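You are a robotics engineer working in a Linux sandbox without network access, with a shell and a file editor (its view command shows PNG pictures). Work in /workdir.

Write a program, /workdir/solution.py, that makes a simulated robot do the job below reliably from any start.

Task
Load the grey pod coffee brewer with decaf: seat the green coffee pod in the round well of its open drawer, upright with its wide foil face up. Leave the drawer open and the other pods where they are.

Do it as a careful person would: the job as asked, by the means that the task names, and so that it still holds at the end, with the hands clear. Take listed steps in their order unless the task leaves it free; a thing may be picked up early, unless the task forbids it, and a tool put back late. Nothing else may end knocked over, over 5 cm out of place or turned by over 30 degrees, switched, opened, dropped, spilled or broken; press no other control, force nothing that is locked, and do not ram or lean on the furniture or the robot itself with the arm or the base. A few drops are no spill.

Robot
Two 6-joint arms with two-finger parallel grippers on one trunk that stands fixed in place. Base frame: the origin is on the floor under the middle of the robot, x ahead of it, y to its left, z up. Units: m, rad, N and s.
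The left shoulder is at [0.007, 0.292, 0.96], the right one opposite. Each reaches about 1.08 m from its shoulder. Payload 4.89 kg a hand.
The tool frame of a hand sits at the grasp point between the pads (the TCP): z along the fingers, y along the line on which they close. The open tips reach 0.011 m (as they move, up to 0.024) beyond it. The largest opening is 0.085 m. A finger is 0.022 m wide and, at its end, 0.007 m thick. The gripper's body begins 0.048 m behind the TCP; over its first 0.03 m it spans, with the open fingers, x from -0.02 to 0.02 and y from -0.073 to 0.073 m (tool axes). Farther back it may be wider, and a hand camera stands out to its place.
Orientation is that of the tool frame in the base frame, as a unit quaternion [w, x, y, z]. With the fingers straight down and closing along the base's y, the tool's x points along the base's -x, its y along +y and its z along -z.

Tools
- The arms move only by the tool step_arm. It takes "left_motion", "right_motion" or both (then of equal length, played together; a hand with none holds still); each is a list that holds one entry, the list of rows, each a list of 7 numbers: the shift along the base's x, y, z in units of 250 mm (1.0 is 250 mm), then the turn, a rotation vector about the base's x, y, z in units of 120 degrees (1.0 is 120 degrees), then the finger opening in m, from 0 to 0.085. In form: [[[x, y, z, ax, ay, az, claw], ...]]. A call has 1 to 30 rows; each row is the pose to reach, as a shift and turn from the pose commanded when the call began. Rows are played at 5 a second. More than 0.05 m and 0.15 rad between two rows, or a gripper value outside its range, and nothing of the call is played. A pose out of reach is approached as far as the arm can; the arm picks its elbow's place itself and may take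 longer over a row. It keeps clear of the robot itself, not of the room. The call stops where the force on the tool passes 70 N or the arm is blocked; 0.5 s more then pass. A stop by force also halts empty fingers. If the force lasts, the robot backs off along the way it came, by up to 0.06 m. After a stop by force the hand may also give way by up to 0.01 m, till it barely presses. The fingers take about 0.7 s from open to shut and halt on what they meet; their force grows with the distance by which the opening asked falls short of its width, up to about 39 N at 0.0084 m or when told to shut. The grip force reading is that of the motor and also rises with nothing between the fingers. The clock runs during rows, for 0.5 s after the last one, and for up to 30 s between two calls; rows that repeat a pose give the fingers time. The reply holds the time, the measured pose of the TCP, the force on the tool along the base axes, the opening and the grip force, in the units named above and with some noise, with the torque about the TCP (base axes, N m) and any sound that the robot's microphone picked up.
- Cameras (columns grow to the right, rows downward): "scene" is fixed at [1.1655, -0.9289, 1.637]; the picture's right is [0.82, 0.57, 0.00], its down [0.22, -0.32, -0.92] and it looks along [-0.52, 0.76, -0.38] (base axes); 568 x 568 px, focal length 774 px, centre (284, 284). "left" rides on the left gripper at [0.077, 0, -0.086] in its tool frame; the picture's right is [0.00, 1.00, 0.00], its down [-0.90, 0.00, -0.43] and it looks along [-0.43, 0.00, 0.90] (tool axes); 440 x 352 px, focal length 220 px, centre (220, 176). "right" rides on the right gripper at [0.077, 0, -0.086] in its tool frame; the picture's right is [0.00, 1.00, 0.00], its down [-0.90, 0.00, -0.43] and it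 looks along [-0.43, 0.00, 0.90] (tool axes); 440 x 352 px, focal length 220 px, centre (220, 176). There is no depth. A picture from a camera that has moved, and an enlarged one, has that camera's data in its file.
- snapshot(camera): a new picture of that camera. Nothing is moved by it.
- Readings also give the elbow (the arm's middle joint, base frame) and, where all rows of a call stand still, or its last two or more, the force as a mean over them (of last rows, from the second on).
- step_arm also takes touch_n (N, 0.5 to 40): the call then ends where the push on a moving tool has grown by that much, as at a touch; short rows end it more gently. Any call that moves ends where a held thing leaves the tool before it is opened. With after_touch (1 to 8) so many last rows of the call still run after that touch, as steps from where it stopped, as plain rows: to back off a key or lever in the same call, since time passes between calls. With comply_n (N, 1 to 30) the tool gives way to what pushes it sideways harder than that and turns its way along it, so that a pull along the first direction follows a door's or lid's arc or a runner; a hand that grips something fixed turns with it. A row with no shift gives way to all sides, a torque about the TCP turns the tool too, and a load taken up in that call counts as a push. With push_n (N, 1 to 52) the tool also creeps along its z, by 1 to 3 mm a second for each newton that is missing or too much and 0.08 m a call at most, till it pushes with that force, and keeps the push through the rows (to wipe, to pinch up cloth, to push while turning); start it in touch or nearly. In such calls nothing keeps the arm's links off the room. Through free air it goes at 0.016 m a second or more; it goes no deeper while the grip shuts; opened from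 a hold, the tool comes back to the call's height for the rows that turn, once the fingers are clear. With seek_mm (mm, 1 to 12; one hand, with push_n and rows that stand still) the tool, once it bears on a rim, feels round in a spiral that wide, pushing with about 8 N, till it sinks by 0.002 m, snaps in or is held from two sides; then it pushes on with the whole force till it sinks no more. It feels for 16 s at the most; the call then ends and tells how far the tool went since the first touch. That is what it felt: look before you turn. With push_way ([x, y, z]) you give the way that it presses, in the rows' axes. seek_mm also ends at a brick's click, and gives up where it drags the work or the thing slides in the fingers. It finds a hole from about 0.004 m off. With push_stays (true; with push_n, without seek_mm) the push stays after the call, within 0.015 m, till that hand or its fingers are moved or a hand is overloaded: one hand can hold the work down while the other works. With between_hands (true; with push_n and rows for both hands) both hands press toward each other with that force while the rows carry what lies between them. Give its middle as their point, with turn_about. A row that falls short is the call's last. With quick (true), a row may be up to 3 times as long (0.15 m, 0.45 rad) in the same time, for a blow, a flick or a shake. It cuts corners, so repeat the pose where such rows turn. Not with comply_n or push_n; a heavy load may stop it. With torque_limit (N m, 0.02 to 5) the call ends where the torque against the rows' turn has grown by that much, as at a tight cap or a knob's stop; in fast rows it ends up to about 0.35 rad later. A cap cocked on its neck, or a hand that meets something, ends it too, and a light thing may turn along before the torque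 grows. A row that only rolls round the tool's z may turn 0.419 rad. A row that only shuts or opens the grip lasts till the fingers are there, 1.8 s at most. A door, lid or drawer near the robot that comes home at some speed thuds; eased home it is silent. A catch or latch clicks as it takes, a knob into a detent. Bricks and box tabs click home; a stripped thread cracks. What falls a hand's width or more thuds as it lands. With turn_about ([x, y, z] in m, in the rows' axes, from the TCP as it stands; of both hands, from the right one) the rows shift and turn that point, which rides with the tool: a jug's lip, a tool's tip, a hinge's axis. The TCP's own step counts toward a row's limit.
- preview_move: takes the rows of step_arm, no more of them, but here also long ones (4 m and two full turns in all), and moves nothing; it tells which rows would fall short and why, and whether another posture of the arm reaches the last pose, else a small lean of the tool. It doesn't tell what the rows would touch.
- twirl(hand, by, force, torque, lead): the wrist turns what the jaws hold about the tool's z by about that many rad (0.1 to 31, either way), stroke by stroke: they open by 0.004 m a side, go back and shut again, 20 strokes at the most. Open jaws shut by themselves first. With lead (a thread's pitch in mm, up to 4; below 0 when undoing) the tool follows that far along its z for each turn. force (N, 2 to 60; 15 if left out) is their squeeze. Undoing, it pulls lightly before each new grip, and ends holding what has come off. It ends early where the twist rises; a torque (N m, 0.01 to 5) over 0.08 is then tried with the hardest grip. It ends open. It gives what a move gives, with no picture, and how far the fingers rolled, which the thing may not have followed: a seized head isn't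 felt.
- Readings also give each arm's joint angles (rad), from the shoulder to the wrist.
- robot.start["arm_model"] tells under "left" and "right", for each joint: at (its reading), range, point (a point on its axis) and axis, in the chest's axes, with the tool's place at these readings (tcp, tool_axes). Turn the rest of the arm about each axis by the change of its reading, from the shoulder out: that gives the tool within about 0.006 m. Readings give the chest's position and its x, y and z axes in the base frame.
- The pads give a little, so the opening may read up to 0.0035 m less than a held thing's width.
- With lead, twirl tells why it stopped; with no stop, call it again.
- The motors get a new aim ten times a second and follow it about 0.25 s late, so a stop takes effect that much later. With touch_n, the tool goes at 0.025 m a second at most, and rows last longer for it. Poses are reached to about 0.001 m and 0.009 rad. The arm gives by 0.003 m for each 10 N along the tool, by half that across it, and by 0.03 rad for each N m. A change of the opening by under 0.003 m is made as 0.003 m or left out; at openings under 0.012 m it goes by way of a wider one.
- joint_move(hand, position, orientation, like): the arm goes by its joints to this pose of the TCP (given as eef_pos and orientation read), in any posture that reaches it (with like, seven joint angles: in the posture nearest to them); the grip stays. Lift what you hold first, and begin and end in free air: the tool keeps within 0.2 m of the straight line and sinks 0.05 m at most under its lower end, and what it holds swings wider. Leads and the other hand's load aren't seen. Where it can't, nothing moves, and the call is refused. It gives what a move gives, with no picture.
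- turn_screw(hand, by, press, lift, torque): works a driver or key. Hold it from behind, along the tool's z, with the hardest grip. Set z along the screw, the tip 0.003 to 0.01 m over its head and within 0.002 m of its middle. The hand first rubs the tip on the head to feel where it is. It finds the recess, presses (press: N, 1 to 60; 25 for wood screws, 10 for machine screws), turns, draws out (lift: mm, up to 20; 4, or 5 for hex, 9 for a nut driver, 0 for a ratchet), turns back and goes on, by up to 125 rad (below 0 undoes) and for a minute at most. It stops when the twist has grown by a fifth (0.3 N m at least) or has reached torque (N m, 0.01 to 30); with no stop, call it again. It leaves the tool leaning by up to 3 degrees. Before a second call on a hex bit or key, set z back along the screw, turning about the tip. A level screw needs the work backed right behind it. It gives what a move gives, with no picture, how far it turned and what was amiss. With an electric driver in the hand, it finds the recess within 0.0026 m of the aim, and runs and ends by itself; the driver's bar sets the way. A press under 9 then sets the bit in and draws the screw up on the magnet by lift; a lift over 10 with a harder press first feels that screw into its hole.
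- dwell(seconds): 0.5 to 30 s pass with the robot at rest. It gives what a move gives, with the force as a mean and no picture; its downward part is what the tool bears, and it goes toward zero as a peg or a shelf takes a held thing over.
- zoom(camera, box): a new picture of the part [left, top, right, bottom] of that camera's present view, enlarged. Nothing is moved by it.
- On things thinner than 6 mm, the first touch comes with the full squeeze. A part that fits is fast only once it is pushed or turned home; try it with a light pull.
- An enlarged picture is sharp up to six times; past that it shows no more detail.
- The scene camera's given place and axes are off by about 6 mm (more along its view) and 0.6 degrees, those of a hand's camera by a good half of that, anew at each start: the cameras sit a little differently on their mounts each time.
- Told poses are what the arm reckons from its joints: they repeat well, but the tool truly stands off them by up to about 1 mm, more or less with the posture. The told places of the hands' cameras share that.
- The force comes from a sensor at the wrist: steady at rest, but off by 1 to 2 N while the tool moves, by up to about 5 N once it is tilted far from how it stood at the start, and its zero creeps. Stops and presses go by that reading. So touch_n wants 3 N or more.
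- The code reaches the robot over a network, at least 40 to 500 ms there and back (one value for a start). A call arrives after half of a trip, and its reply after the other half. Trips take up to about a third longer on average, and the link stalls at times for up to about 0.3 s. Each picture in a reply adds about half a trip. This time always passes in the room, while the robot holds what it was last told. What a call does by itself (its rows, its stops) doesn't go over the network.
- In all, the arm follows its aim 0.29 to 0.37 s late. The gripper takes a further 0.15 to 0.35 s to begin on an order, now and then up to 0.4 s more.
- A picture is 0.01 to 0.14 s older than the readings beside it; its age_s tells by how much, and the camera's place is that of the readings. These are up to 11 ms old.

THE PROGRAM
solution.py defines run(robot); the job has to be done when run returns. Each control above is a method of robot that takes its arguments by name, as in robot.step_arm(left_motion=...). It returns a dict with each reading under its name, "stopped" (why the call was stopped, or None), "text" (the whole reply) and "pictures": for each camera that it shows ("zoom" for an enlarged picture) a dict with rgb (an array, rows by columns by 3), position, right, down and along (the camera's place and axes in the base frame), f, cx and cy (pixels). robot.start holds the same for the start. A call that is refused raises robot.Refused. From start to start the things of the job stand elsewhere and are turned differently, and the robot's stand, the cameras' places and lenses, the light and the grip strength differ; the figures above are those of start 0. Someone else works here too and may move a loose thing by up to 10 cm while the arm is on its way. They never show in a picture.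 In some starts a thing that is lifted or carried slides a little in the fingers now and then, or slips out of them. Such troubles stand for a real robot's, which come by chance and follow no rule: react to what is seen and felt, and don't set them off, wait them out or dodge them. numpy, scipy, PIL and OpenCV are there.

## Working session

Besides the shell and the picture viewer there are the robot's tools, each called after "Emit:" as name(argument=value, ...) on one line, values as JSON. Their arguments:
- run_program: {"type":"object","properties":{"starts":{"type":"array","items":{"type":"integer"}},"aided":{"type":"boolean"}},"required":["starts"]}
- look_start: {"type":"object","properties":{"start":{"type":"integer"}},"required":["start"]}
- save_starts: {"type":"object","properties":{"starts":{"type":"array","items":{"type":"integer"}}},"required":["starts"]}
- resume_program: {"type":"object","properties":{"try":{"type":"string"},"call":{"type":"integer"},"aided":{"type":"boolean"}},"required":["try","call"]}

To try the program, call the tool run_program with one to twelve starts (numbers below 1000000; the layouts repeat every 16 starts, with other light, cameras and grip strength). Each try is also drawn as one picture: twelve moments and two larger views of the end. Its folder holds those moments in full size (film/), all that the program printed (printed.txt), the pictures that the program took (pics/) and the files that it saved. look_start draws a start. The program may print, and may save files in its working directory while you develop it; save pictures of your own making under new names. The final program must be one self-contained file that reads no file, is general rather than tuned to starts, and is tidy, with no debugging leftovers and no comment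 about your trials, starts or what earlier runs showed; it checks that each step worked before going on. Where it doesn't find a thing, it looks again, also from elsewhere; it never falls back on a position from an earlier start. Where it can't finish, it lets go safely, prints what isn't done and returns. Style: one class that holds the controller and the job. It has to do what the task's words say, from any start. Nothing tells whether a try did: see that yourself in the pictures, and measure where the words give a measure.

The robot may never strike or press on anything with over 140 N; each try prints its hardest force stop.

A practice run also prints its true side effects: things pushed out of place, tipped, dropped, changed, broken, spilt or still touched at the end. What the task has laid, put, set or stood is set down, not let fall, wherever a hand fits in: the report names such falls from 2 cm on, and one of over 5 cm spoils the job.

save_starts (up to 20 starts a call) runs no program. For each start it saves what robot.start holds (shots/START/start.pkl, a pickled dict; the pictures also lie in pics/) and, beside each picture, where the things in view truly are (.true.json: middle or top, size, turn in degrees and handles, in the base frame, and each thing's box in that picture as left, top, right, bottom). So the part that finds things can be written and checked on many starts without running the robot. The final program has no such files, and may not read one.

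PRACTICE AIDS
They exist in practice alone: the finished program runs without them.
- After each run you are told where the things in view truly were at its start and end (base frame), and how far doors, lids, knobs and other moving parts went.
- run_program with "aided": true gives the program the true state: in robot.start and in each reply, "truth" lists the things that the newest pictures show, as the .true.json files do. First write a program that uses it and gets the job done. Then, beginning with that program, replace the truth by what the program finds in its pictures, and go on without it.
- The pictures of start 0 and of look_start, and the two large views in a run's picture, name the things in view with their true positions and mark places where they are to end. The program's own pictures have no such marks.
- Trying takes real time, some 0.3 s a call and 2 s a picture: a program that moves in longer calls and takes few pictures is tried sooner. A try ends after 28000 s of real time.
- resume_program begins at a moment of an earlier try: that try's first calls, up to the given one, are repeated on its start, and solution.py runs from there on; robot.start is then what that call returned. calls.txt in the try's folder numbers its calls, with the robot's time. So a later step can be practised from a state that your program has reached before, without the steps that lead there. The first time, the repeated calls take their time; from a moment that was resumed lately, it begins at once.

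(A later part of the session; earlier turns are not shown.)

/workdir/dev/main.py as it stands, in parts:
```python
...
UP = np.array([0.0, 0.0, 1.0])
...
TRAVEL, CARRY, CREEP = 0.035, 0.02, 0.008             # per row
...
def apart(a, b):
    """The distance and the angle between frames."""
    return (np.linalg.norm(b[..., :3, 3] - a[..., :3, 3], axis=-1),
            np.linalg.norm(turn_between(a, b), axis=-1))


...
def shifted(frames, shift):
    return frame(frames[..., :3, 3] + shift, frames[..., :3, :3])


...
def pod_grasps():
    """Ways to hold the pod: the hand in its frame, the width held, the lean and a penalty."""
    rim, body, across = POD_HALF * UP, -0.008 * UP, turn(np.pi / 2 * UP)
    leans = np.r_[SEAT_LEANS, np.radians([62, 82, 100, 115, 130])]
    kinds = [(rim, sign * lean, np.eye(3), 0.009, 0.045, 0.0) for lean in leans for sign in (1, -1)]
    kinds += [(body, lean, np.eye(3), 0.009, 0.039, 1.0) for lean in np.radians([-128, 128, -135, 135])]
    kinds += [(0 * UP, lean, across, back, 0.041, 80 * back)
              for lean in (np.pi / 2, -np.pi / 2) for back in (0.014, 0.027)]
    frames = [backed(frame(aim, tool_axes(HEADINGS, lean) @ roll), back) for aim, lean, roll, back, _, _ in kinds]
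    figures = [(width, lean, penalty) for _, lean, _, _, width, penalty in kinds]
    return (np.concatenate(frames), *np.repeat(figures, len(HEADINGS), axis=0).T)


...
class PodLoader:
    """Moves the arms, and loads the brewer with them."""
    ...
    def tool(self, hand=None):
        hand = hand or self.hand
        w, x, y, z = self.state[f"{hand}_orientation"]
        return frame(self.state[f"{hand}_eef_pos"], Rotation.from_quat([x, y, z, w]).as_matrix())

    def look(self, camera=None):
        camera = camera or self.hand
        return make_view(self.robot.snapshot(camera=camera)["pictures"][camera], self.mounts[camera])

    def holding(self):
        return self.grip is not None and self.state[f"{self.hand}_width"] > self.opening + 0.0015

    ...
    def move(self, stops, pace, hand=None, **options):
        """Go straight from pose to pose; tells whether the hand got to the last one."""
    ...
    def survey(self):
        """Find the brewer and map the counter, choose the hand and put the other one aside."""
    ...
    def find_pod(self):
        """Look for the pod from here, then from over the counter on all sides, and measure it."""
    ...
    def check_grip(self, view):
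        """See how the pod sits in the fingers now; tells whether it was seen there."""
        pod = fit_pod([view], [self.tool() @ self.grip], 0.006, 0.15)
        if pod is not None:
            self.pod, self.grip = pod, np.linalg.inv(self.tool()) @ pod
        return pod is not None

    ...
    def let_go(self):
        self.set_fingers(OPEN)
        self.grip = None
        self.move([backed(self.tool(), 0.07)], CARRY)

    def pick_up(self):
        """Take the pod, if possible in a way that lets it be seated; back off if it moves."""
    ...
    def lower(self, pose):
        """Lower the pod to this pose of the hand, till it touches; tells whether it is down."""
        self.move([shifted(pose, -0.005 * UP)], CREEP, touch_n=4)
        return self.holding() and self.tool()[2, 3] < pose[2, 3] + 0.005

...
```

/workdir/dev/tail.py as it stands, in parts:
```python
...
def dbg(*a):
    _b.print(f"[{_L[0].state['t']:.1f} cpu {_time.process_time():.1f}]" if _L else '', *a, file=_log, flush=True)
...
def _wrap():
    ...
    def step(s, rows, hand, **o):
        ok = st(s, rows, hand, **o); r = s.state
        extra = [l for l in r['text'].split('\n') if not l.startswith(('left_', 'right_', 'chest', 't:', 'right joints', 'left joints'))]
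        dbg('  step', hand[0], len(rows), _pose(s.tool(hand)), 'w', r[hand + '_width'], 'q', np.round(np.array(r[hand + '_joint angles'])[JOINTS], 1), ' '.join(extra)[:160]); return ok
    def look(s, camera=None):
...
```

```bash
cd /workdir && cut -c1-210 runs/010_start1/log.txt | head -64
```

```text
[2.6 cpu 1.4]   step l 6 [0.36  0.2   1.371] z:(hd -0 pol 146) xz -0.56 w 0.0852 q [ 0.4 -0.5  1.6  1.6  1.8  0.4] 
[5.0 cpu 1.4]   step r 6 [ 0.36  -0.2    1.371] z:(hd -0 pol 146) xz -0.56 w 0.0852 q [ 0.4 -0.5  1.6  1.6  1.8  0.4] 
[5.0 cpu 2.3] brewer 0.61 [0.632 0.068 1.182] 23.6
[9.2 cpu 2.7]   step l 6 [0.28  0.379 1.372] z:(hd -0 pol 180) xz -0.01 w 0.0852 q [-0.5 -0.5  1.3  0.8  1.6 -0.5] 
[9.2 cpu 2.7] find_pod right [0.999 0.053 0.   ] 0.9198159754137272
[9.2 cpu 2.7] measure_pod [ 0.47 -0.2   0.94]
[12.9 cpu 2.9]   step r 10 [ 0.461 -0.199  1.098] z:(hd 5 pol 170) xz -0.18 w 0.0664 q [ 0.2 -0.2  1.9  1.9  1.6  0.2] 
[15.9 cpu 3.1]   step r 8 [ 0.394 -0.16   1.072] z:(hd -27 pol 140) xz -0.65 w 0.0664 q [ 0.7 -0.2  2.2  2.3  2.2  1. ] 
[15.9 cpu 3.6]   fit_pod 2 [ 0.469 -0.2    0.94 ] z:(hd -76 pol 1) xz -0.01 0.7 pic 7 TRUE [0.47, -0.201, 0.94] tilt 0
[15.9 cpu 3.6] pick_up
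[19.2 cpu 4.4]   step r 4 [ 0.427 -0.163  1.041] z:(hd -42 pol 145) xz -0.57 w 0.066 q [ 0.6 -0.1  2.1  2.1  2.2  1.3] 
[19.2 cpu 4.5]   fit_pod 1 [ 0.47 -0.2   0.94] z:(hd -57 pol 1) xz -0.00 0.88 pic 8 TRUE [0.47, -0.201, 0.94] tilt 0
[22.4 cpu 4.5]   step r 6 [ 0.446 -0.18   1.006] z:(hd -42 pol 145) xz -0.57 w 0.066 q [ 0.6 -0.   2.2  2.3  2.2  1.2] 
[22.4 cpu 4.6]   fit_pod 1 [ 0.47  -0.2    0.941] z:(hd -2 pol 0) xz -0.00 0.9 pic 9 TRUE [0.47, -0.201, 0.94] tilt 0
[25.4 cpu 4.6]   step r 6 [ 0.466 -0.196  0.968] z:(hd -42 pol 145) xz -0.57 w 0.066 q [0.5 0.  2.2 2.5 2.1 1.2] 
[25.4 cpu 4.6]   fit_pod 1 [ 0.47  -0.201  0.94 ] z:(hd -82 pol 0) xz -0.00 0.82 pic 10 TRUE [0.47, -0.201, 0.94] tilt 0
[27.9 cpu 4.6]   step r 2 [ 0.466 -0.196  0.969] z:(hd -42 pol 145) xz -0.57 w 0.0436 q [0.5 0.  2.2 2.5 2.1 1.2] 
[27.9 cpu 4.7]   fit_pod 1 [ 0.471 -0.2    0.94 ] z:(hd -70 pol 0) xz -0.00 0.74 pic 11 TRUE [0.471, -0.2, 0.941] tilt 0
[30.4 cpu 4.7]   step r 6 [ 0.466 -0.196  1.028] z:(hd -42 pol 145) xz -0.57 w 0.0436 q [ 0.5 -0.1  2.1  2.3  2.1  1.2] 
[30.4 cpu 4.7] seat_pod
[30.4 cpu 4.8]   fit_pod 1 [ 0.471 -0.2    1.   ] z:(hd -100 pol 0) xz 0.00 0.75 pic 12 TRUE [0.471, -0.2, 1.0] tilt 0
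[32.6 cpu 5.0]   step r 25 [ 0.428 -0.162  1.102] z:(hd -41 pol 145) xz -0.58 w 0.0396 q [ 0.6 -0.1  2.   2.   2.2  1.3] stopped in row 5 (right hand): the held thing left the tool; the commanded pose is now th
[32.6 cpu 5.0] PRINT The pod slipped out of the fingers.
[32.6 cpu 5.0] let_go
[34.3 cpu 5.0]   step r 2 [ 0.428 -0.162  1.102] z:(hd -42 pol 145) xz -0.57 w 0.0664 q [ 0.6 -0.1  2.   2.   2.2  1.3] 
[36.0 cpu 5.0]   step r 4 [ 0.398 -0.136  1.159] z:(hd -42 pol 145) xz -0.57 w 0.0664 q [ 0.7 -0.2  1.8  1.8  2.2  1.4] 
[37.7 cpu 5.0] find_pod right [0.999 0.053 0.   ] 0.9198159754137272
[37.7 cpu 5.0] measure_pod [ 0.567 -0.217  0.94 ]
[40.6 cpu 5.2]   step r 6 [ 0.559 -0.212  1.098] z:(hd -27 pol 170) xz -0.17 w 0.0664 q [0.2 0.  1.7 1.9 1.7 0.7] 
[43.3 cpu 5.5]   step r 6 [ 0.487 -0.18   1.071] z:(hd -26 pol 140) xz -0.64 w 0.0664 q [ 0.5 -0.1  2.1  2.5  2.1  0.8] 
[43.3 cpu 5.9]   fit_pod 2 [ 0.566 -0.217  0.938] z:(hd -36 pol 85) xz -0.99 0.65 pic 16 TRUE [0.567, -0.218, 0.94] tilt 82
[43.3 cpu 5.9] pick_up
[46.6 cpu 6.8]   step r 4 [ 0.523 -0.186  1.008] z:(hd -36 pol 132) xz -0.74 w 0.0664 q [0.5 0.1 2.1 2.7 2.3 1. ] 
[46.6 cpu 6.8]   fit_pod 1 [ 0.565 -0.217  0.94 ] z:(hd -35 pol 82) xz -0.99 0.69 pic 17 TRUE [0.567, -0.218, 0.94] tilt 82
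[49.6 cpu 6.8]   step r 6 [ 0.55  -0.205  0.978] z:(hd -36 pol 132) xz -0.74 w 0.0664 q [0.5 0.2 2.2 2.8 2.3 0.9] 
[49.6 cpu 6.9]   fit_pod 1 [ 0.566 -0.217  0.939] z:(hd -35 pol 83) xz -0.99 0.64 pic 18 TRUE [0.567, -0.218, 0.94] tilt 82
[52.7 cpu 6.9]   step r 6 [ 0.576 -0.225  0.948] z:(hd -36 pol 132) xz -0.74 w 0.0664 q [0.4 0.3 2.2 3.  2.3 0.8] 
[52.7 cpu 6.9]   fit_pod 1 [ 0.566 -0.218  0.939] z:(hd -35 pol 83) xz -0.99 0.62 pic 19 TRUE [0.567, -0.218, 0.94] tilt 82
[54.9 cpu 6.9]   step r 2 [ 0.576 -0.225  0.949] z:(hd -36 pol 132) xz -0.74 w 0.0445 q [0.4 0.3 2.2 3.  2.3 0.8] 
[54.9 cpu 7.0]   fit_pod 1 [ 0.566 -0.218  0.939] z:(hd -36 pol 83) xz -0.99 0.63 pic 20 TRUE [0.566, -0.218, 0.94] tilt 82
[57.2 cpu 7.0]   step r 6 [ 0.576 -0.225  1.006] z:(hd -37 pol 132) xz -0.74 w 0.04 q [0.4 0.2 2.1 2.8 2.3 0.8] stopped in row 6 (right hand): the held thing left the tool; the commanded pose is now the measure
[57.2 cpu 7.0] PRINT The pod slipped out of the fingers.
[57.2 cpu 7.0] let_go
[59.1 cpu 7.0]   step r 2 [ 0.576 -0.225  1.006] z:(hd -37 pol 132) xz -0.74 w 0.066 q [0.4 0.2 2.1 2.8 2.3 0.8] 
[60.8 cpu 7.0]   step r 4 [ 0.535 -0.194  1.053] z:(hd -37 pol 132) xz -0.74 w 0.066 q [0.5 0.1 2.1 2.6 2.3 1. ] 
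[62.5 cpu 7.0] find_pod right [0.999 0.053 0.   ] 0.9198159754137272
[62.5 cpu 7.1] measure_pod [ 0.55 -0.22  0.94]
[65.5 cpu 7.2]   step r 6 [ 0.541 -0.216  1.098] z:(hd -25 pol 170) xz -0.17 w 0.066 q [ 0.2 -0.   1.8  1.9  1.7  0.7] 
[68.1 cpu 7.4]   step r 6 [ 0.482 -0.188  1.072] z:(hd -28 pol 140) xz -0.64 w 0.066 q [ 0.5 -0.1  2.1  2.5  2.1  0.8] 
[68.1 cpu 7.7]   fit_pod 2 [ 0.558 -0.226  0.939] z:(hd -61 pol 1) xz -0.01 0.83 pic 24 TRUE [0.558, -0.227, 0.94] tilt 0
[68.1 cpu 7.7] pick_up
[70.6 cpu 8.4]   step r 2 [ 0.507 -0.201  1.041] z:(hd -26 pol 145) xz -0.57 w 0.066 q [ 0.4 -0.1  2.1  2.5  2.   0.8] 
[70.6 cpu 8.5]   fit_pod 1 [ 0.557 -0.226  0.941] z:(hd -60 pol 0) xz -0.00 0.86 pic 25 TRUE [0.558, -0.227, 0.94] tilt 0
[73.7 cpu 8.5]   step r 6 [ 0.53  -0.211  1.005] z:(hd -27 pol 145) xz -0.57 w 0.066 q [0.4 0.  2.2 2.6 2.  0.7] 
[73.7 cpu 8.6]   fit_pod 1 [ 0.558 -0.226  0.94 ] z:(hd -87 pol 0) xz 0.00 0.87 pic 26 TRUE [0.558, -0.227, 0.94] tilt 0
[76.8 cpu 8.6]   step r 6 [ 0.553 -0.224  0.968] z:(hd -27 pol 145) xz -0.58 w 0.066 q [0.3 0.1 2.2 2.8 2.  0.7] 
[76.8 cpu 8.6]   fit_pod 1 [ 0.558 -0.227  0.94 ] z:(hd -110 pol 0) xz 0.00 0.91 pic 27 TRUE [0.558, -0.227, 0.94] tilt 0
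[79.2 cpu 8.6]   step r 2 [ 0.552 -0.224  0.968] z:(hd -27 pol 145) xz -0.58 w 0.0439 q [0.3 0.1 2.2 2.8 2.  0.7] 
[79.2 cpu 8.7]   fit_pod 1 [ 0.558 -0.227  0.94 ] z:(hd -23 pol 0) xz -0.00 0.78 pic 28 TRUE [0.558, -0.227, 0.941] tilt 0
[82.0 cpu 8.7]   step r 7 [ 0.552 -0.224  1.028] z:(hd -27 pol 145) xz -0.58 w 0.0396 q [0.3 0.  2.1 2.6 2.  0.7] stopped in row 7 (right hand): the held thing left the tool; the commanded pose is now the measu
[82.0 cpu 8.7] PRINT The pod slipped out of the fingers.
[82.0 cpu 8.7] let_go
[83.5 cpu 8.7]   step r 2 [ 0.552 -0.224  1.028] z:(hd -27 pol 145) xz -0.58 w 0.0668 q [0.3 0.  2.1 2.6 2.  0.7] 
[85.2 cpu 8.7]   step r 4 [ 0.516 -0.206  1.085] z:(hd -27 pol 145) xz -0.58 w 0.0664 q [ 0.4 -0.1  2.   2.4  2.   0.8] 
```

```bash
cd /workdir && tail -n +65 runs/010_start1/log.txt | grep -v -E "fit_pod 1|let_go|step r [24] " | cut -c1-190; grep -n -i -E "slid|slip|trouble" runs/010_start1/*.txt | grep -v -E "^runs/010_start1/(log|printed)" | cut -c1-200 | head; ls runs/010_start1
```

```text
[86.9 cpu 8.7] find_pod right [0.999 0.053 0.   ] 0.9198159754137272
[86.9 cpu 8.7] measure_pod [ 0.534 -0.234  0.94 ]
[92.0 cpu 9.1]   step r 6 [ 0.459 -0.194  1.072] z:(hd -27 pol 140) xz -0.65 w 0.0668 q [ 0.5 -0.2  2.2  2.4  2.1  0.8] 
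[92.0 cpu 9.4]   fit_pod 2 [ 0.535 -0.233  0.94 ] z:(hd -62 pol 1) xz -0.01 0.82 pic 32 TRUE [0.535, -0.234, 0.94] tilt 0
[92.0 cpu 9.4] pick_up
[97.8 cpu 10.0]   step r 6 [ 0.51  -0.211  1.007] z:(hd -41 pol 145) xz -0.57 w 0.0664 q [0.4 0.  2.1 2.4 2.1 1.1] 
[101.0 cpu 10.1]   step r 6 [ 0.531 -0.23   0.969] z:(hd -42 pol 145) xz -0.58 w 0.0664 q [0.4 0.1 2.1 2.6 2.1 1. ] 
[105.9 cpu 10.2]   step r 6 [ 0.53  -0.23   1.029] z:(hd -43 pol 145) xz -0.58 w 0.0439 q [0.4 0.  2.1 2.4 2.1 1. ] 
[105.9 cpu 10.2] seat_pod
[112.3 cpu 10.4]   step r 25 [ 0.43  -0.021  1.094] z:(hd 24 pol 145) xz -0.57 w 0.0439 q [ 0.6 -0.1  2.1  2.5  1.7  0.2] 
[118.3 cpu 10.6]   step r 16 [ 0.471 -0.003  1.311] z:(hd 24 pol 145) xz -0.57 w 0.04 q [ 0.6 -0.1  1.5  2.   1.7  0.2] heard: thud stopped in row 16 (right hand): the held thing left the to
[118.3 cpu 10.6] PRINT The pod slipped out of the fingers.
[123.6 cpu 10.6] find_pod right [0.999 0.053 0.   ] 0.9198159754137272
[123.6 cpu 10.6] measure_pod [0.528 0.016 0.94 ]
[127.3 cpu 10.8]   step r 10 [0.48 0.   1.09] z:(hd 18 pol 155) xz -0.42 w 0.0657 q [0.6 0.1 1.8 2.3 1.7 0.3] 
[129.8 cpu 10.9]   step r 6 [0.446 0.033 1.072] z:(hd -12 pol 140) xz -0.64 w 0.066 q [0.9 0.2 1.8 2.4 2.2 1. ] 
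[129.8 cpu 11.1]   fit_pod 2 [0.535 0.015 0.94 ] z:(hd 140 pol 178) xz 0.03 0.68 pic 41 TRUE [0.536, 0.014, 0.94] tilt 180
[129.8 cpu 11.1] pick_up
[135.8 cpu 11.7]   step r 6 [0.493 0.013 0.98 ] z:(hd 3 pol 128) xz -0.79 w 0.0657 q [0.8 0.3 2.1 3.2 2.1 0.5] 
[138.8 cpu 11.8]   step r 6 [0.528 0.015 0.954] z:(hd 3 pol 128) xz -0.79 w 0.0657 q [0.7 0.4 2.  3.3 2.1 0.5] 
[144.2 cpu 11.9]   step r 7 [0.528 0.015 1.014] z:(hd 3 pol 128) xz -0.79 w 0.0404 q [0.7 0.3 2.  3.1 2.1 0.5] 
[144.2 cpu 11.9] seat_pod
[144.2 cpu 12.0] seat_pod
[144.2 cpu 12.0] put_aside
[151.5 cpu 12.4]   step r 25 [ 0.52  -0.064  1.112] z:(hd 87 pol 164) xz 0.16 w 0.0404 q [0.3 0.1 1.6 1.8 1.3 1. ] 
[155.8 cpu 12.4]   step r 17 [ 0.514 -0.109  1.01 ] z:(hd 120 pol 136) xz 0.70 w 0.0404 q [0.1 0.2 1.7 1.5 0.9 1. ] 
[159.6 cpu 12.4]   step r 9 [ 0.514 -0.11   0.947] z:(hd 120 pol 136) xz 0.69 w 0.0404 q [0.1 0.3 1.8 1.7 0.9 1. ] stopped in row 9 (right hand): the force on the tool changed by as much as 
[163.1 cpu 12.4] find_pod right [0.999 0.053 0.   ] 0.9198159754137272
[163.1 cpu 12.5] measure_pod [ 0.502 -0.097  0.94 ]
[166.9 cpu 12.6]   step r 10 [ 0.494 -0.093  1.099] z:(hd -25 pol 170) xz -0.17 w 0.066 q [0.5 0.1 1.7 1.8 1.7 0.9] 
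[169.4 cpu 12.7]   step r 6 [ 0.413 -0.074  1.071] z:(hd -12 pol 140) xz -0.64 w 0.066 q [ 0.8 -0.1  2.1  2.4  2.1  0.9] 
[169.4 cpu 13.1]   fit_pod 2 [ 0.503 -0.098  0.939] z:(hd 123 pol 81) xz -0.99 0.7 pic 52 TRUE [0.504, -0.099, 0.94] tilt 82
[169.4 cpu 13.1] pick_up
[176.0 cpu 13.7]   step r 22 [ 0.453 -0.021  1.01 ] z:(hd -57 pol 133) xz 0.73 w 0.066 q [ 0.9  0.4  1.6  1.7  2.3 -1.2] 
[178.9 cpu 13.8]   step r 6 [ 0.469 -0.048  0.983] z:(hd -57 pol 133) xz 0.73 w 0.066 q [ 0.8  0.4  1.7  1.8  2.4 -1.2] 
[182.0 cpu 13.8]   step r 6 [ 0.487 -0.077  0.951] z:(hd -57 pol 133) xz 0.73 w 0.066 q [ 0.8  0.4  1.8  2.   2.4 -1.3] 
[186.9 cpu 14.0]   step r 6 [ 0.486 -0.077  1.01 ] z:(hd -57 pol 133) xz 0.73 w 0.0449 q [ 0.8  0.3  1.7  1.9  2.4 -1.3] 
[186.9 cpu 14.0] seat_pod
[186.9 cpu 14.1]   no route [ 0.469 -0.005  1.01 ] z:(hd 24 pol 145) xz -0.57
[193.4 cpu 14.2]   step r 25 [ 0.477 -0.033  1.23 ] z:(hd -17 pol 161) xz -0.05 w 0.0449 q [ 0.6  0.1  1.4  1.6  1.8 -0.5] 
[196.9 cpu 14.2]   step r 13 [ 0.469 -0.005  1.313] z:(hd 24 pol 145) xz -0.57 w 0.0449 q [ 0.6 -0.1  1.5  2.   1.7  0.2] 
[200.1 cpu 14.3]   step r 9 [0.625 0.064 1.298] z:(hd 23 pol 144) xz -0.59 w 0.0449 q [0.6 0.3 1.1 2.  1.7 0.1] 
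[200.1 cpu 14.4]   brewer refit 0.57 [0.633 0.067 1.182] 24.1
[202.3 cpu 14.4]   step r 5 [0.628 0.063 1.264] z:(hd 24 pol 144) xz -0.59 w 0.0449 q [0.6 0.3 1.2 2.1 1.6 0.1] 
[202.3 cpu 14.5]   brewer refit 0.49 [0.634 0.067 1.181] 24.1
[205.2 cpu 14.5]   step r 5 [0.628 0.064 1.232] z:(hd 24 pol 144) xz -0.59 w 0.0449 q [0.5 0.3 1.3 2.2 1.6 0.1] stopped in row 5 (right hand): the force on the tool changed by as much as was
[208.9 cpu 14.6] find_pod right [0.999 0.053 0.   ] 0.9198159754137272
[208.9 cpu 14.6] measure_pod [0.651 0.075 1.202]
[214.8 cpu 14.8]   step r 10 [0.562 0.111 1.333] z:(hd -27 pol 140) xz -0.64 w 0.066 q [0.8 0.6 0.4 1.3 2.2 1.2] 
[214.8 cpu 14.9]   fit_pod 2 [0.635 0.068 1.202] z:(hd -35 pol 2) xz 0.01 0.56 pic 65 TRUE [0.636, 0.066, 1.202] tilt 0
[214.8 cpu 14.9] PRINT The green pod stands in the well, foil up.
calls.txt
film
film.png
log.txt
pics
printed.txt
solution.py
```

```bash
cd /workdir && head -c 1500 runs/010_start1/calls.txt | tail -c 700; sed -i "s/'w', r\[hand + '_width'\], /'w', r[hand + '_width'], 'g', r[hand + '_grip_force'], /" dev/tail.py && sed -i 's/^OPEN, SQUEEZE = .*/OPEN, SQUEEZE = 0.066, 0.011/' dev/main.py && cat dev/main.py dev/tail.py > solution.py
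```

```text
62.5 s dwell
45 62.8 s snapshot
46 63.1 s snapshot
47 65.5 s step_arm
48 65.7 s snapshot
49 68.1 s step_arm
50 68.3 s snapshot
51 70.6 s step_arm
52 70.9 s snapshot
53 73.7 s step_arm
54 73.9 s snapshot
55 76.8 s step_arm
56 77.0 s snapshot
57 79.2 s step_arm
58 79.5 s snapshot
59 82.0 s step_arm
60 83.5 s step_arm
61 85.2 s step_arm
62 86.9 s dwell
63 87.1 s snapshot
64 87.5 s snapshot
65 89.5 s step_arm
66 89.7 s snapshot
67 92.0 s step_arm
68 92.3 s snapshot
69 94.9 s step_arm
70 95.1 s snapshot
71 97.8 s step_arm
72 98.0 s snapshot
73 101.0 s step_arm
74 101.2 s snapshot
75 103.4 s step_arm
76 103.6 s snapshot
77 105.9 s step_arm
78 106.1 s snapshot
79 112.3 s step_arm
80 114.0 s step_ar
```

Emit:
run_program(starts=[1], aided=true)

```text
start 1: the program ran to its end; ended at 86 s after 60 calls; force stops 0; side effects: none; picture: runs/011_start1/film.png
truly, at the start (base frame, m): coffee pod middle [0.47, -0.201, 0.94], turned 60.0 degrees; pod seat top [0.635, 0.066, 1.182], turned -66.0 degrees; pod drawer middle [0.616, 0.058, 1.194], slid to 0.085 (shut 0.0, open 0.085); wine glass middle [0.722, 0.05, 1.373], turned 180.0 degrees; large cup button middle [0.674, 0.153, 1.203], slid to -0.0 (shut 0.0, open 0.004); wine glass middle [0.715, -0.06, 1.373], turned 180.0 degrees; small cup button middle [0.706, 0.167, 1.203], slid to -0.0 (shut 0.0, open 0.004); wine glass middle [0.725, -0.17, 1.373], turned 180.0 degrees; drinking glass middle [0.715, -0.24, 1.56], turned 180.0 degrees; stoneware mug middle [0.76, -0.004, 1.546], turned -30.0 degrees; drinking glass middle [0.725, -0.125, 1.56], turned 180.0 degrees; stoneware mug middle [0.763, 0.183, 1.546], turned -80.0 degrees; drinking glass middle [0.715, -0.36, 1.56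], turned 180.0 degrees
truly, at the end (base frame, m): coffee pod middle [0.633, 0.066, 1.202], turned 158.0 degrees; pod seat top [0.635, 0.066, 1.182], turned -66.0 degrees; pod drawer middle [0.616, 0.058, 1.194], slid to 0.085 (shut 0.0, open 0.085); wine glass middle [0.722, 0.05, 1.373], turned 180.0 degrees; large cup button middle [0.674, 0.153, 1.203], slid to -0.0 (shut 0.0, open 0.004); small cup button middle [0.706, 0.167, 1.203], slid to -0.0 (shut 0.0, open 0.004); wine glass middle [0.715, -0.06, 1.373], turned 180.0 degrees; wine glass middle [0.82, 0.05, 1.373], turned 180.0 degrees; stoneware mug middle [0.763, 0.183, 1.546], turned -80.0 degrees; stoneware mug middle [0.76, -0.004, 1.546], turned -30.0 degrees; wine glass middle [0.725, -0.17, 1.373], turned 180.0 degrees; pod coffee brewer middle [0.819, 0.087, 1.082], turned -66.0 degrees; drinking glass middle [0.725, -0.125, 1.56], turned 180.0 degrees; brewer water tank middle [0.874, 0.047, 1.033], turned -66.0 degrees
truly, parts that move: pod drawer slides from 0 (shut) to 85 (open) mm: 85 at the start, 85 to 85 on the way, 85 at the end; large cup button slides from 0 (shut) to 4 (open) mm: -0 at the start, -0 to -0 on the way, -0 at the end; small cup button slides from 0 (shut) to 4 (open) mm: -0 at the start, -0 to -0 on the way, -0 at the end
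The pod slipped out of the fingers.
The green pod stands in the well, foil up.
```

```bash
cd /workdir && grep -E "w 0.0[34]|PRINT|fit_pod 2" runs/011_start1/log.txt | cut -c1-170
```

```text
[15.5 cpu 2.4]   fit_pod 2 [ 0.469 -0.2    0.94 ] z:(hd -62 pol 1) xz -0.01 0.73 pic 7 TRUE [0.47, -0.201, 0.94] tilt 0
[27.4 cpu 3.1]   step r 2 [ 0.466 -0.198  0.968] z:(hd -42 pol 145) xz -0.58 w 0.0436 g 23.7 q [0.5 0.  2.2 2.5 2.1 1.2] 
[30.0 cpu 3.2]   step r 7 [ 0.466 -0.197  1.028] z:(hd -42 pol 145) xz -0.58 w 0.0436 g 23.1 q [ 0.5 -0.1  2.1  2.3  2.1  1.2] 
[32.2 cpu 3.3]   step r 25 [ 0.422 -0.158  1.109] z:(hd -41 pol 144) xz -0.58 w 0.032 g 0.0 q [ 0.6 -0.2  2.   2.   2.2  1.3] stopped in row 6 (right hand): the held thin
[32.2 cpu 3.3] PRINT The pod slipped out of the fingers.
[42.6 cpu 3.9]   fit_pod 2 [ 0.488 -0.177  0.94 ] z:(hd -49 pol 1) xz -0.01 0.83 pic 16 TRUE [0.488, -0.178, 0.94] tilt 0
[53.5 cpu 4.6]   step r 2 [ 0.483 -0.174  0.969] z:(hd -42 pol 145) xz -0.57 w 0.0445 g 21.1 q [0.5 0.1 2.1 2.4 2.1 1.2] 
[55.9 cpu 4.6]   step r 6 [ 0.483 -0.174  1.029] z:(hd -42 pol 145) xz -0.57 w 0.0445 g 20.6 q [ 0.5 -0.   2.   2.3  2.1  1.2] 
[62.3 cpu 4.8]   step r 25 [ 0.428 -0.021  1.095] z:(hd 24 pol 145) xz -0.58 w 0.0439 g 20.4 q [ 0.6 -0.1  2.1  2.6  1.7  0.2] 
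[64.0 cpu 4.8]   step r 4 [ 0.471 -0.003  1.028] z:(hd 23 pol 145) xz -0.57 w 0.0439 g 20.3 q [0.6 0.1 2.1 2.7 1.7 0.2] 
[68.2 cpu 4.9]   step r 16 [ 0.47  -0.003  1.311] z:(hd 23 pol 145) xz -0.57 w 0.0439 g 19.7 q [ 0.6 -0.1  1.5  2.   1.7  0.2] 
[71.4 cpu 5.1]   step r 9 [0.626 0.064 1.297] z:(hd 24 pol 146) xz -0.56 w 0.0439 g 19.8 q [0.6 0.3 1.  2.  1.6 0.1] 
[73.8 cpu 5.3]   step r 5 [0.623 0.062 1.265] z:(hd 24 pol 142) xz -0.61 w 0.0439 g 20.4 q [0.6 0.3 1.2 2.2 1.7 0.1] 
[76.5 cpu 5.4]   step r 5 [0.625 0.061 1.232] z:(hd 25 pol 142) xz -0.62 w 0.0439 g 19.9 q [0.5 0.3 1.3 2.3 1.6 0.1] 
[86.1 cpu 5.8]   fit_pod 2 [0.632 0.067 1.202] z:(hd -94 pol 4) xz -0.03 0.57 pic 29 TRUE [0.633, 0.066, 1.202] tilt 0
[86.1 cpu 5.8] PRINT The green pod stands in the well, foil up.
```

```bash
cd /workdir && cat > dev/stress.py <<'E'

def run(robot):
    global SQUEEZE
    s = PodLoader(robot); s.survey(); out = []
    for k in range(8):
        SQUEEZE = (0.011, 0.0055)[k % 2]
        s.find_pod(); s.pick_up()
        if s.grip is None: continue
        top = s.tool(); G = []; n = 0; g0 = s.grip.copy(); w = s.state[s.hand + '_width']
        while s.holding() and n < 12:
            G.append(s.state[s.hand + '_grip_force'])
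            s.move([shifted(top, [0, 0.06 * (n % 2 == 0), -0.04 * (n % 4 < 2)])], CARRY); n += 1
        if s.holding():
            s.check_grip(s.look()); d = apart(g0, s.grip)
            dbg('RES', SQUEEZE, 'held', w, G, round(d[0] * 1e3, 1), round(np.degrees(d[1]), 1))
            s.move([shifted(top, -0.05 * UP)], CARRY); s.lower(shifted(top, -0.06 * UP)); s.let_go()
        else:
            dbg('RES', SQUEEZE, 'LOST after', n, w, G); s.let_go()
E
cat dev/main.py dev/tail.py dev/stress.py > solution.py
```

```text
(no output)
```

Emit:
run_program(starts=[1,3], aided=true)

```text
start 1: the program ran to its end; ended at 240 s after 171 calls; force stops 0; side effects: none; picture: runs/012_start1/film.png
truly, at the start (base frame, m): coffee pod middle [0.47, -0.201, 0.94], turned 60.0 degrees; pod seat top [0.635, 0.066, 1.182], turned -66.0 degrees; pod drawer middle [0.616, 0.058, 1.194], slid to 0.085 (shut 0.0, open 0.085); wine glass middle [0.722, 0.05, 1.373], turned 180.0 degrees; large cup button middle [0.674, 0.153, 1.203], slid to -0.0 (shut 0.0, open 0.004); wine glass middle [0.715, -0.06, 1.373], turned 180.0 degrees; small cup button middle [0.706, 0.167, 1.203], slid to -0.0 (shut 0.0, open 0.004); wine glass middle [0.725, -0.17, 1.373], turned 180.0 degrees; drinking glass middle [0.715, -0.24, 1.56], turned 180.0 degrees; stoneware mug middle [0.76, -0.004, 1.546], turned -30.0 degrees; drinking glass middle [0.725, -0.125, 1.56], turned 180.0 degrees; stoneware mug middle [0.763, 0.183, 1.546], turned -80.0 degrees; drinking glass middle [0.715, -0.36, 1.56], turned 180.0 degrees
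truly, at the end (base frame, m): coffee pod middle [0.419, -0.052, 0.94], turned 59.0 degrees; pod seat top [0.635, 0.066, 1.182], turned -66.0 degrees; pod drawer middle [0.616, 0.058, 1.194], slid to 0.085 (shut 0.0, open 0.085); large cup button middle [0.674, 0.153, 1.203], slid to -0.0 (shut 0.0, open 0.004); small cup button middle [0.706, 0.167, 1.203], slid to -0.0 (shut 0.0, open 0.004); coffee pod middle [0.45, -0.414, 0.94], turned 180.0 degrees; wine glass middle [0.715, -0.06, 1.373], turned 180.0 degrees
truly, parts that move: pod drawer slides from 0 (shut) to 85 (open) mm: 85 at the start, 85 to 85 on the way, 85 at the end; large cup button slides from 0 (shut) to 4 (open) mm: -0 at the start, -0 to -0 on the way, -0 at the end; small cup button slides from 0 (shut) to 4 (open) mm: -0 at the start, -0 to -0 on the way, -0 at the end
The pod is not where it was.

start 3: the program ran to its end; ended at 317 s after 262 calls; force stops 0; side effects: none; picture: runs/012_start3/film.png
truly, at the start (base frame, m): coffee pod middle [0.674, -0.094, 0.94], turned -155.0 degrees; pod seat top [0.685, 0.116, 1.182], turned -66.0 degrees; pod drawer middle [0.666, 0.108, 1.194], slid to 0.085 (shut 0.0, open 0.085); large cup button middle [0.724, 0.203, 1.203], slid to -0.0 (shut 0.0, open 0.004); wine glass middle [0.775, -0.12, 1.373], turned 180.0 degrees; wine glass middle [0.765, -0.01, 1.373], turned 180.0 degrees; wine glass middle [0.772, 0.1, 1.373], turned 180.0 degrees
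truly, at the end (base frame, m): coffee pod middle [0.674, -0.098, 0.94], turned -159.0 degrees; pod seat top [0.685, 0.116, 1.182], turned -66.0 degrees; tent card middle [0.785, -0.235, 0.968], turned -118.0 degrees; pod drawer middle [0.666, 0.108, 1.194], slid to 0.085 (shut 0.0, open 0.085); tip jar middle [0.875, -0.215, 0.99], turned 180.0 degrees; brewer water tank middle [0.924, 0.097, 1.033], turned -66.0 degrees; wine glass middle [0.775, -0.12, 1.373], turned 180.0 degrees; large cup button middle [0.724, 0.203, 1.203], slid to -0.0 (shut 0.0, open 0.004); wine glass middle [0.765, -0.01, 1.373], turned 180.0 degrees; pod coffee brewer plug middle [1.011, -0.07, 1.07], turned -90.0 degrees; pod coffee brewer cord middle [0.987, 0.017, 0.945]; pod coffee brewer middle [0.869, 0.137, 1.082], turned -66.0 degrees; wine glass middle [0.772, 0.1, 1.373], turned 180.0 degrees
truly, parts that move: pod drawer slides from 0 (shut) to 85 (open) mm: 85 at the start, 85 to 85 on the way, 85 at the end; large cup button slides from 0 (shut) to 4 (open) mm: -0 at the start, -0 to -0 on the way, -0 at the end
```

```bash
cd /workdir && grep -h -E "RES" runs/012_start*/log.txt | cut -c1-170
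```

```text
[43.0 cpu 4.6] RES 0.0055 LOST after 0 0.0387 []
[84.8 cpu 6.4] RES 0.011 held 0.0436 [19.4, 19.6, 19.6, 19.5, 19.5, 19.8, 19.1, 19.6, 19.8, 19.0, 19.6, 19.8] 0.9 0.7
[129.8 cpu 7.8] RES 0.0055 LOST after 12 0.0436 [18.8, 18.7, 18.1, 18.1, 19.0, 18.0, 18.6, 17.6, 18.1, 18.1, 18.6, 18.1]
[158.3 cpu 10.1] RES 0.011 LOST after 3 0.0439 [23.7, 23.7, 23.8]
[189.5 cpu 12.1] RES 0.0055 LOST after 4 0.0412 [23.2, 23.0, 23.8, 23.8]
[212.1 cpu 13.8] RES 0.011 LOST after 0 0.0279 []
[236.1 cpu 15.4] RES 0.0055 LOST after 0 0.0335 []
[41.3 cpu 3.4] RES 0.011 held 0.0445 [36.1, 36.1, 35.9, 36.0, 36.3, 36.1, 36.3, 36.1, 35.8, 35.8, 36.1, 36.0] 0.4 0.4
[79.9 cpu 4.8] RES 0.0055 held 0.0445 [17.8, 18.1, 17.1, 17.1, 17.1, 17.8, 17.7, 17.5, 17.2, 17.5, 18.1, 17.5] 0.7 0.2
[118.2 cpu 6.5] RES 0.011 held 0.0445 [36.9, 36.8, 36.9, 37.2, 36.5, 37.4, 37.1, 37.1, 37.2, 36.7, 36.5, 37.2] 0.6 0.2
[157.2 cpu 8.5] RES 0.0055 held 0.0445 [17.2, 17.1, 17.7, 17.9, 17.4, 18.0, 17.5, 17.3, 17.7, 17.7, 17.6, 17.5] 0.6 0.3
[195.5 cpu 10.3] RES 0.011 held 0.0445 [37.3, 37.4, 36.5, 37.7, 36.7, 37.0, 37.1, 36.9, 36.6, 36.7, 36.5, 37.1] 0.7 0.3
[234.3 cpu 12.3] RES 0.0055 held 0.044 [17.5, 17.1, 16.9, 17.2, 17.0, 17.2, 17.2, 16.9, 17.1, 16.6, 16.7, 16.8] 0.7 0.4
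[273.0 cpu 14.4] RES 0.011 held 0.044 [36.7, 36.5, 37.1, 37.2, 37.4, 36.6, 36.9, 36.7, 37.4, 36.9, 36.8, 37.2] 0.7 0.4
[311.1 cpu 16.1] RES 0.0055 held 0.044 [16.8, 16.8, 17.0, 17.5, 17.7, 17.0, 17.1, 17.1, 17.2, 17.0, 16.6, 17.3] 0.8 0.3
```

```bash
cd /workdir && grep -E "w 0.0[234]|RES|fit_pod 2" runs/012_start1/log.txt | awk '/RES/{print $1,$4,$5,$6;next} /fit_pod/{print $1,"pod",$(NF-4),$(NF-3),$(NF-2),$NF;next} {s=""; for(i=1;i<=NF;i++){if($i=="w")s=s" "$(i+1)"/"$(i+3); if($i=="row")s=s" LOSTrow"$(i+1)}; printf "%s n%s%s; ",$1,$6,s}' | cut -c1-520
```

```text
[15.4 pod [0.47, -0.201, 0.94] 0
[30.2 pod [0.461, -0.133, 0.94] 0
[40.9 n2 0.0445/18.9; [43.0 n6 0.0387/0.0 LOSTrow5; [43.0 RES 0.0055 LOST
[51.3 pod [0.469, -0.137, 0.94] 0
[62.2 n2 0.0436/19.9; [64.7 n6 0.0436/19.4; [66.3 n4 0.0436/19.6; [68.0 n4 0.0436/19.6; [69.7 n4 0.0436/19.5; [71.3 n4 0.0436/19.5; [73.0 n4 0.0436/19.8; [74.7 n4 0.0436/19.1; [76.4 n4 0.0436/19.6; [78.1 n4 0.0436/19.8; [79.7 n4 0.0436/19.0; [81.4 n4 0.0436/19.6; [83.1 n4 0.0436/19.8; [84.8 n4 0.0436/19.6; [84.8 RES 0.011 held
[86.6 n3 0.0436/19.6; [88.2 n2 0.0436/19.6 LOSTrow2; [96.5 pod [0.469, -0.138, 0.94] 0
[107.6 n2 0.0436/18.7; [110.0 n6 0.0436/18.8; [111.7 n4 0.0436/18.7; [113.4 n4 0.0436/18.1; [115.1 n4 0.0436/18.1; [116.5 n3 0.0436/19.0; [118.2 n4 0.0436/18.0; [119.9 n4 0.0436/18.6; [121.6 n4 0.0432/17.6; [123.0 n3 0.0432/18.1; [124.7 n4 0.0432/18.1; [126.4 n4 0.0432/18.6; [128.2 n4 0.0432/18.1; [129.8 n3 0.0396/0.0 LOSTrow3; [129.8 RES 0.0055 LOST
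[138.5 pod [0.481, -0.166, 0.94] 0
[150.9 n2 0.0439/23.9; [153.4 n6 0.0439/23.7; [155.1 n4 0.0439/23.7; [156.8 n4 0.0439/23.8; [158.3 n4 0.0324/0.0 LOSTrow4; [158.3 RES 0.011 LOST
[167.3 pod [0.429, -0.063, 0.94] 180
[180.2 n2 0.0412/23.7; [182.7 n6 0.0412/23.2; [184.4 n4 0.0412/23.0; [186.2 n4 0.0412/23.8; [187.9 n4 0.0412/23.8; [189.5 n3 0.0328/0.0 LOSTrow3; [189.5 RES 0.0055 LOST
[198.4 pod [0.458, -0.048, 0.94] 180
[209.3 n2 0.0408/23.7; [212.1 n6 0.0279/0.0 LOSTrow6; [212.1 RES 0.011 LOST
[221.1 pod [0.421, -0.049, 0.94] 180
[233.4 n2 0.0408/19.0; [236.1 n7 0.0335/0.1 LOSTrow7; [236.1 RES 0.0055 LOST
```

```bash
cd /workdir && cat > dev/stress.py <<'E'

def run(robot):
    s = PodLoader(robot); s.survey(); out = []
    for k in range(7):
        s.find_pod(); s.pick_up()
        if s.grip is None: continue
        top = s.tool(); G = []; n = 0; g0 = s.grip.copy(); w = s.state[s.hand + '_width']
        while s.holding() and n < 10:
            s.check_grip(s.look())
            G.append(f"{s.state[s.hand + '_grip_force']:.0f}:{(s.grip[0,3]-g0[0,3])*1e3:.0f},{(s.grip[2,3]-g0[2,3])*1e3:.0f},{np.degrees(apart(g0,s.grip)[1]):.0f}")
            s.move([shifted(top, [0, 0.06 * (n % 2 == 0), -0.04 * (n % 4 < 2)])], CARRY); n += 1
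        if s.holding():
            dbg('RES', 'held', w, *G)
            s.move([shifted(top, -0.04 * UP)], CARRY); s.lower(shifted(top, -0.06 * UP)); s.let_go()
        else:
            dbg('RES', 'LOST after', n, w, *G); s.let_go()
E
cat dev/main.py dev/tail.py dev/stress.py | sed 's/kinds = \[(rim, sign \* lean, np.eye(3), 0.009, 0.045, 0.0) for lean in leans for sign in (1, -1)\]/kinds = [(rim, sign * lean, np.eye(3), d, 0.045, 300*(d+.004)) for d in (-.004,.009) for lean in leans for sign in (1, -1)]/' > solution.py; grep -c "300\*(d" solution.py
```

```text
1
```

Emit:
run_program(starts=[1], aided=true)

```text
start 1: the program ran to its end; ended at 281 s after 227 calls; force stops 0; side effects: none; picture: runs/013_start1/film.png
truly, at the start (base frame, m): coffee pod middle [0.47, -0.201, 0.94], turned 60.0 degrees; pod seat top [0.635, 0.066, 1.182], turned -66.0 degrees; pod drawer middle [0.616, 0.058, 1.194], slid to 0.085 (shut 0.0, open 0.085); wine glass middle [0.722, 0.05, 1.373], turned 180.0 degrees; large cup button middle [0.674, 0.153, 1.203], slid to -0.0 (shut 0.0, open 0.004); wine glass middle [0.715, -0.06, 1.373], turned 180.0 degrees; small cup button middle [0.706, 0.167, 1.203], slid to -0.0 (shut 0.0, open 0.004); wine glass middle [0.725, -0.17, 1.373], turned 180.0 degrees; drinking glass middle [0.715, -0.24, 1.56], turned 180.0 degrees; stoneware mug middle [0.76, -0.004, 1.546], turned -30.0 degrees; drinking glass middle [0.725, -0.125, 1.56], turned 180.0 degrees; stoneware mug middle [0.763, 0.183, 1.546], turned -80.0 degrees; drinking glass middle [0.715, -0.36, 1.56], turned 180.0 degrees
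truly, at the end (base frame, m): coffee pod middle [0.546, -0.106, 0.94], turned 60.0 degrees; pod seat top [0.635, 0.066, 1.182], turned -66.0 degrees; pod drawer middle [0.616, 0.058, 1.194], slid to 0.085 (shut 0.0, open 0.085); tent card middle [0.735, -0.285, 0.968], turned -118.0 degrees; coffee pod middle [0.45, -0.414, 0.94], turned 180.0 degrees; large cup button middle [0.674, 0.153, 1.203], slid to -0.0 (shut 0.0, open 0.004); wine glass middle [0.715, -0.06, 1.373], turned 180.0 degrees; wine glass middle [0.725, -0.17, 1.373], turned 180.0 degrees; tip jar middle [0.825, -0.265, 0.99], turned 180.0 degrees; coin middle [0.808, -0.266, 0.927], turned 180.0 degrees; small cup button middle [0.706, 0.167, 1.203], slid to -0.0 (shut 0.0, open 0.004); coin middle [0.833, -0.25, 0.927], turned 180.0 degrees; wine glass middle [0.722, 0.05, 1.373], turned 180.0 degrees; coin middle [0.834, -0.28, 0.927], turned 180.0 degrees; brewer water tank middle [0.874, 0.047, 1.033], turned -66.0 degrees; coffee pod middle [0.55, -0.514, 0.94], turned 180.0 degrees
truly, parts that move: pod drawer slides from 0 (shut) to 85 (open) mm: 85 at the start, 85 to 85 on the way, 85 at the end; large cup button slides from 0 (shut) to 4 (open) mm: -0 at the start, -0 to -0 on the way, -0 at the end; small cup button slides from 0 (shut) to 4 (open) mm: -0 at the start, -0 to -0 on the way, -0 at the end
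The pod is not where it was.
```

```bash
cd /workdir && grep -h -E "RES|fit_pod 2" runs/013_start*/log.txt | cut -c1-200
```

```text
[16.0 cpu 3.5]   fit_pod 2 [ 0.469 -0.2    0.94 ] z:(hd -55 pol 1) xz -0.01 0.77 pic 7 TRUE [0.47, -0.201, 0.94] tilt 0
[32.0 cpu 5.6]   fit_pod 2 [ 0.533 -0.13   0.939] z:(hd -77 pol 1) xz -0.00 0.8 pic 13 TRUE [0.532, -0.13, 0.94] tilt 0
[67.7 cpu 7.8] RES held 0.0428 24:1,0,0 24:1,0,0 24:0,0,0 24:0,-0,0 24:0,-0,0 24:1,0,0 24:1,0,0 23:1,-1,0 23:0,0,0 24:0,0,0
[78.4 cpu 8.7]   fit_pod 2 [ 0.533 -0.129  0.94 ] z:(hd -82 pol 1) xz -0.00 0.81 pic 31 TRUE [0.533, -0.13, 0.94] tilt 0
[113.3 cpu 10.8] RES held 0.0428 24:1,-0,0 23:1,-0,0 24:0,0,0 23:1,-1,0 24:1,-0,0 24:-0,-3,6 23:-1,-2,5 23:-1,-3,6 23:-1,-2,6 23:-1,-3,6
[125.1 cpu 11.8]   fit_pod 2 [ 0.533 -0.125  0.939] z:(hd -80 pol 1) xz -0.00 0.8 pic 49 TRUE [0.534, -0.126, 0.94] tilt 0
[159.5 cpu 13.8] RES held 0.0428 24:0,-0,0 24:0,-0,0 24:-0,0,0 24:0,-0,0 24:0,0,0 23:-0,-0,0 23:-0,0,0 24:0,-0,0 24:0,-0,0 24:0,1,0
[170.2 cpu 14.5]   fit_pod 2 [ 0.533 -0.124  0.94 ] z:(hd -86 pol 1) xz -0.00 0.79 pic 67 TRUE [0.534, -0.125, 0.94] tilt 0
[204.6 cpu 16.2] RES held 0.0428 23:0,-0,0 24:0,0,0 23:0,-0,0 23:-1,-1,5 23:-0,-1,4 23:-1,-1,5 23:-0,-1,5 23:-1,-1,5 23:-0,-1,5 23:-1,-1,5
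[216.4 cpu 17.1]   fit_pod 2 [ 0.533 -0.126  0.94 ] z:(hd -73 pol 1) xz -0.01 0.83 pic 85 TRUE [0.534, -0.128, 0.94] tilt 0
[251.8 cpu 19.3] RES held 0.0428 24:0,0,0 23:0,0,0 23:0,-0,0 23:0,-0,0 23:0,-0,0 24:-0,-0,0 23:0,-0,0 24:0,-0,0 24:0,0,0 24:0,-0,0
[262.5 cpu 20.3]   fit_pod 2 [ 0.533 -0.126  0.94 ] z:(hd -73 pol 1) xz -0.01 0.8 pic 103 TRUE [0.534, -0.127, 0.94] tilt 0
[277.7 cpu 21.8] RES LOST after 0 0.0316
```

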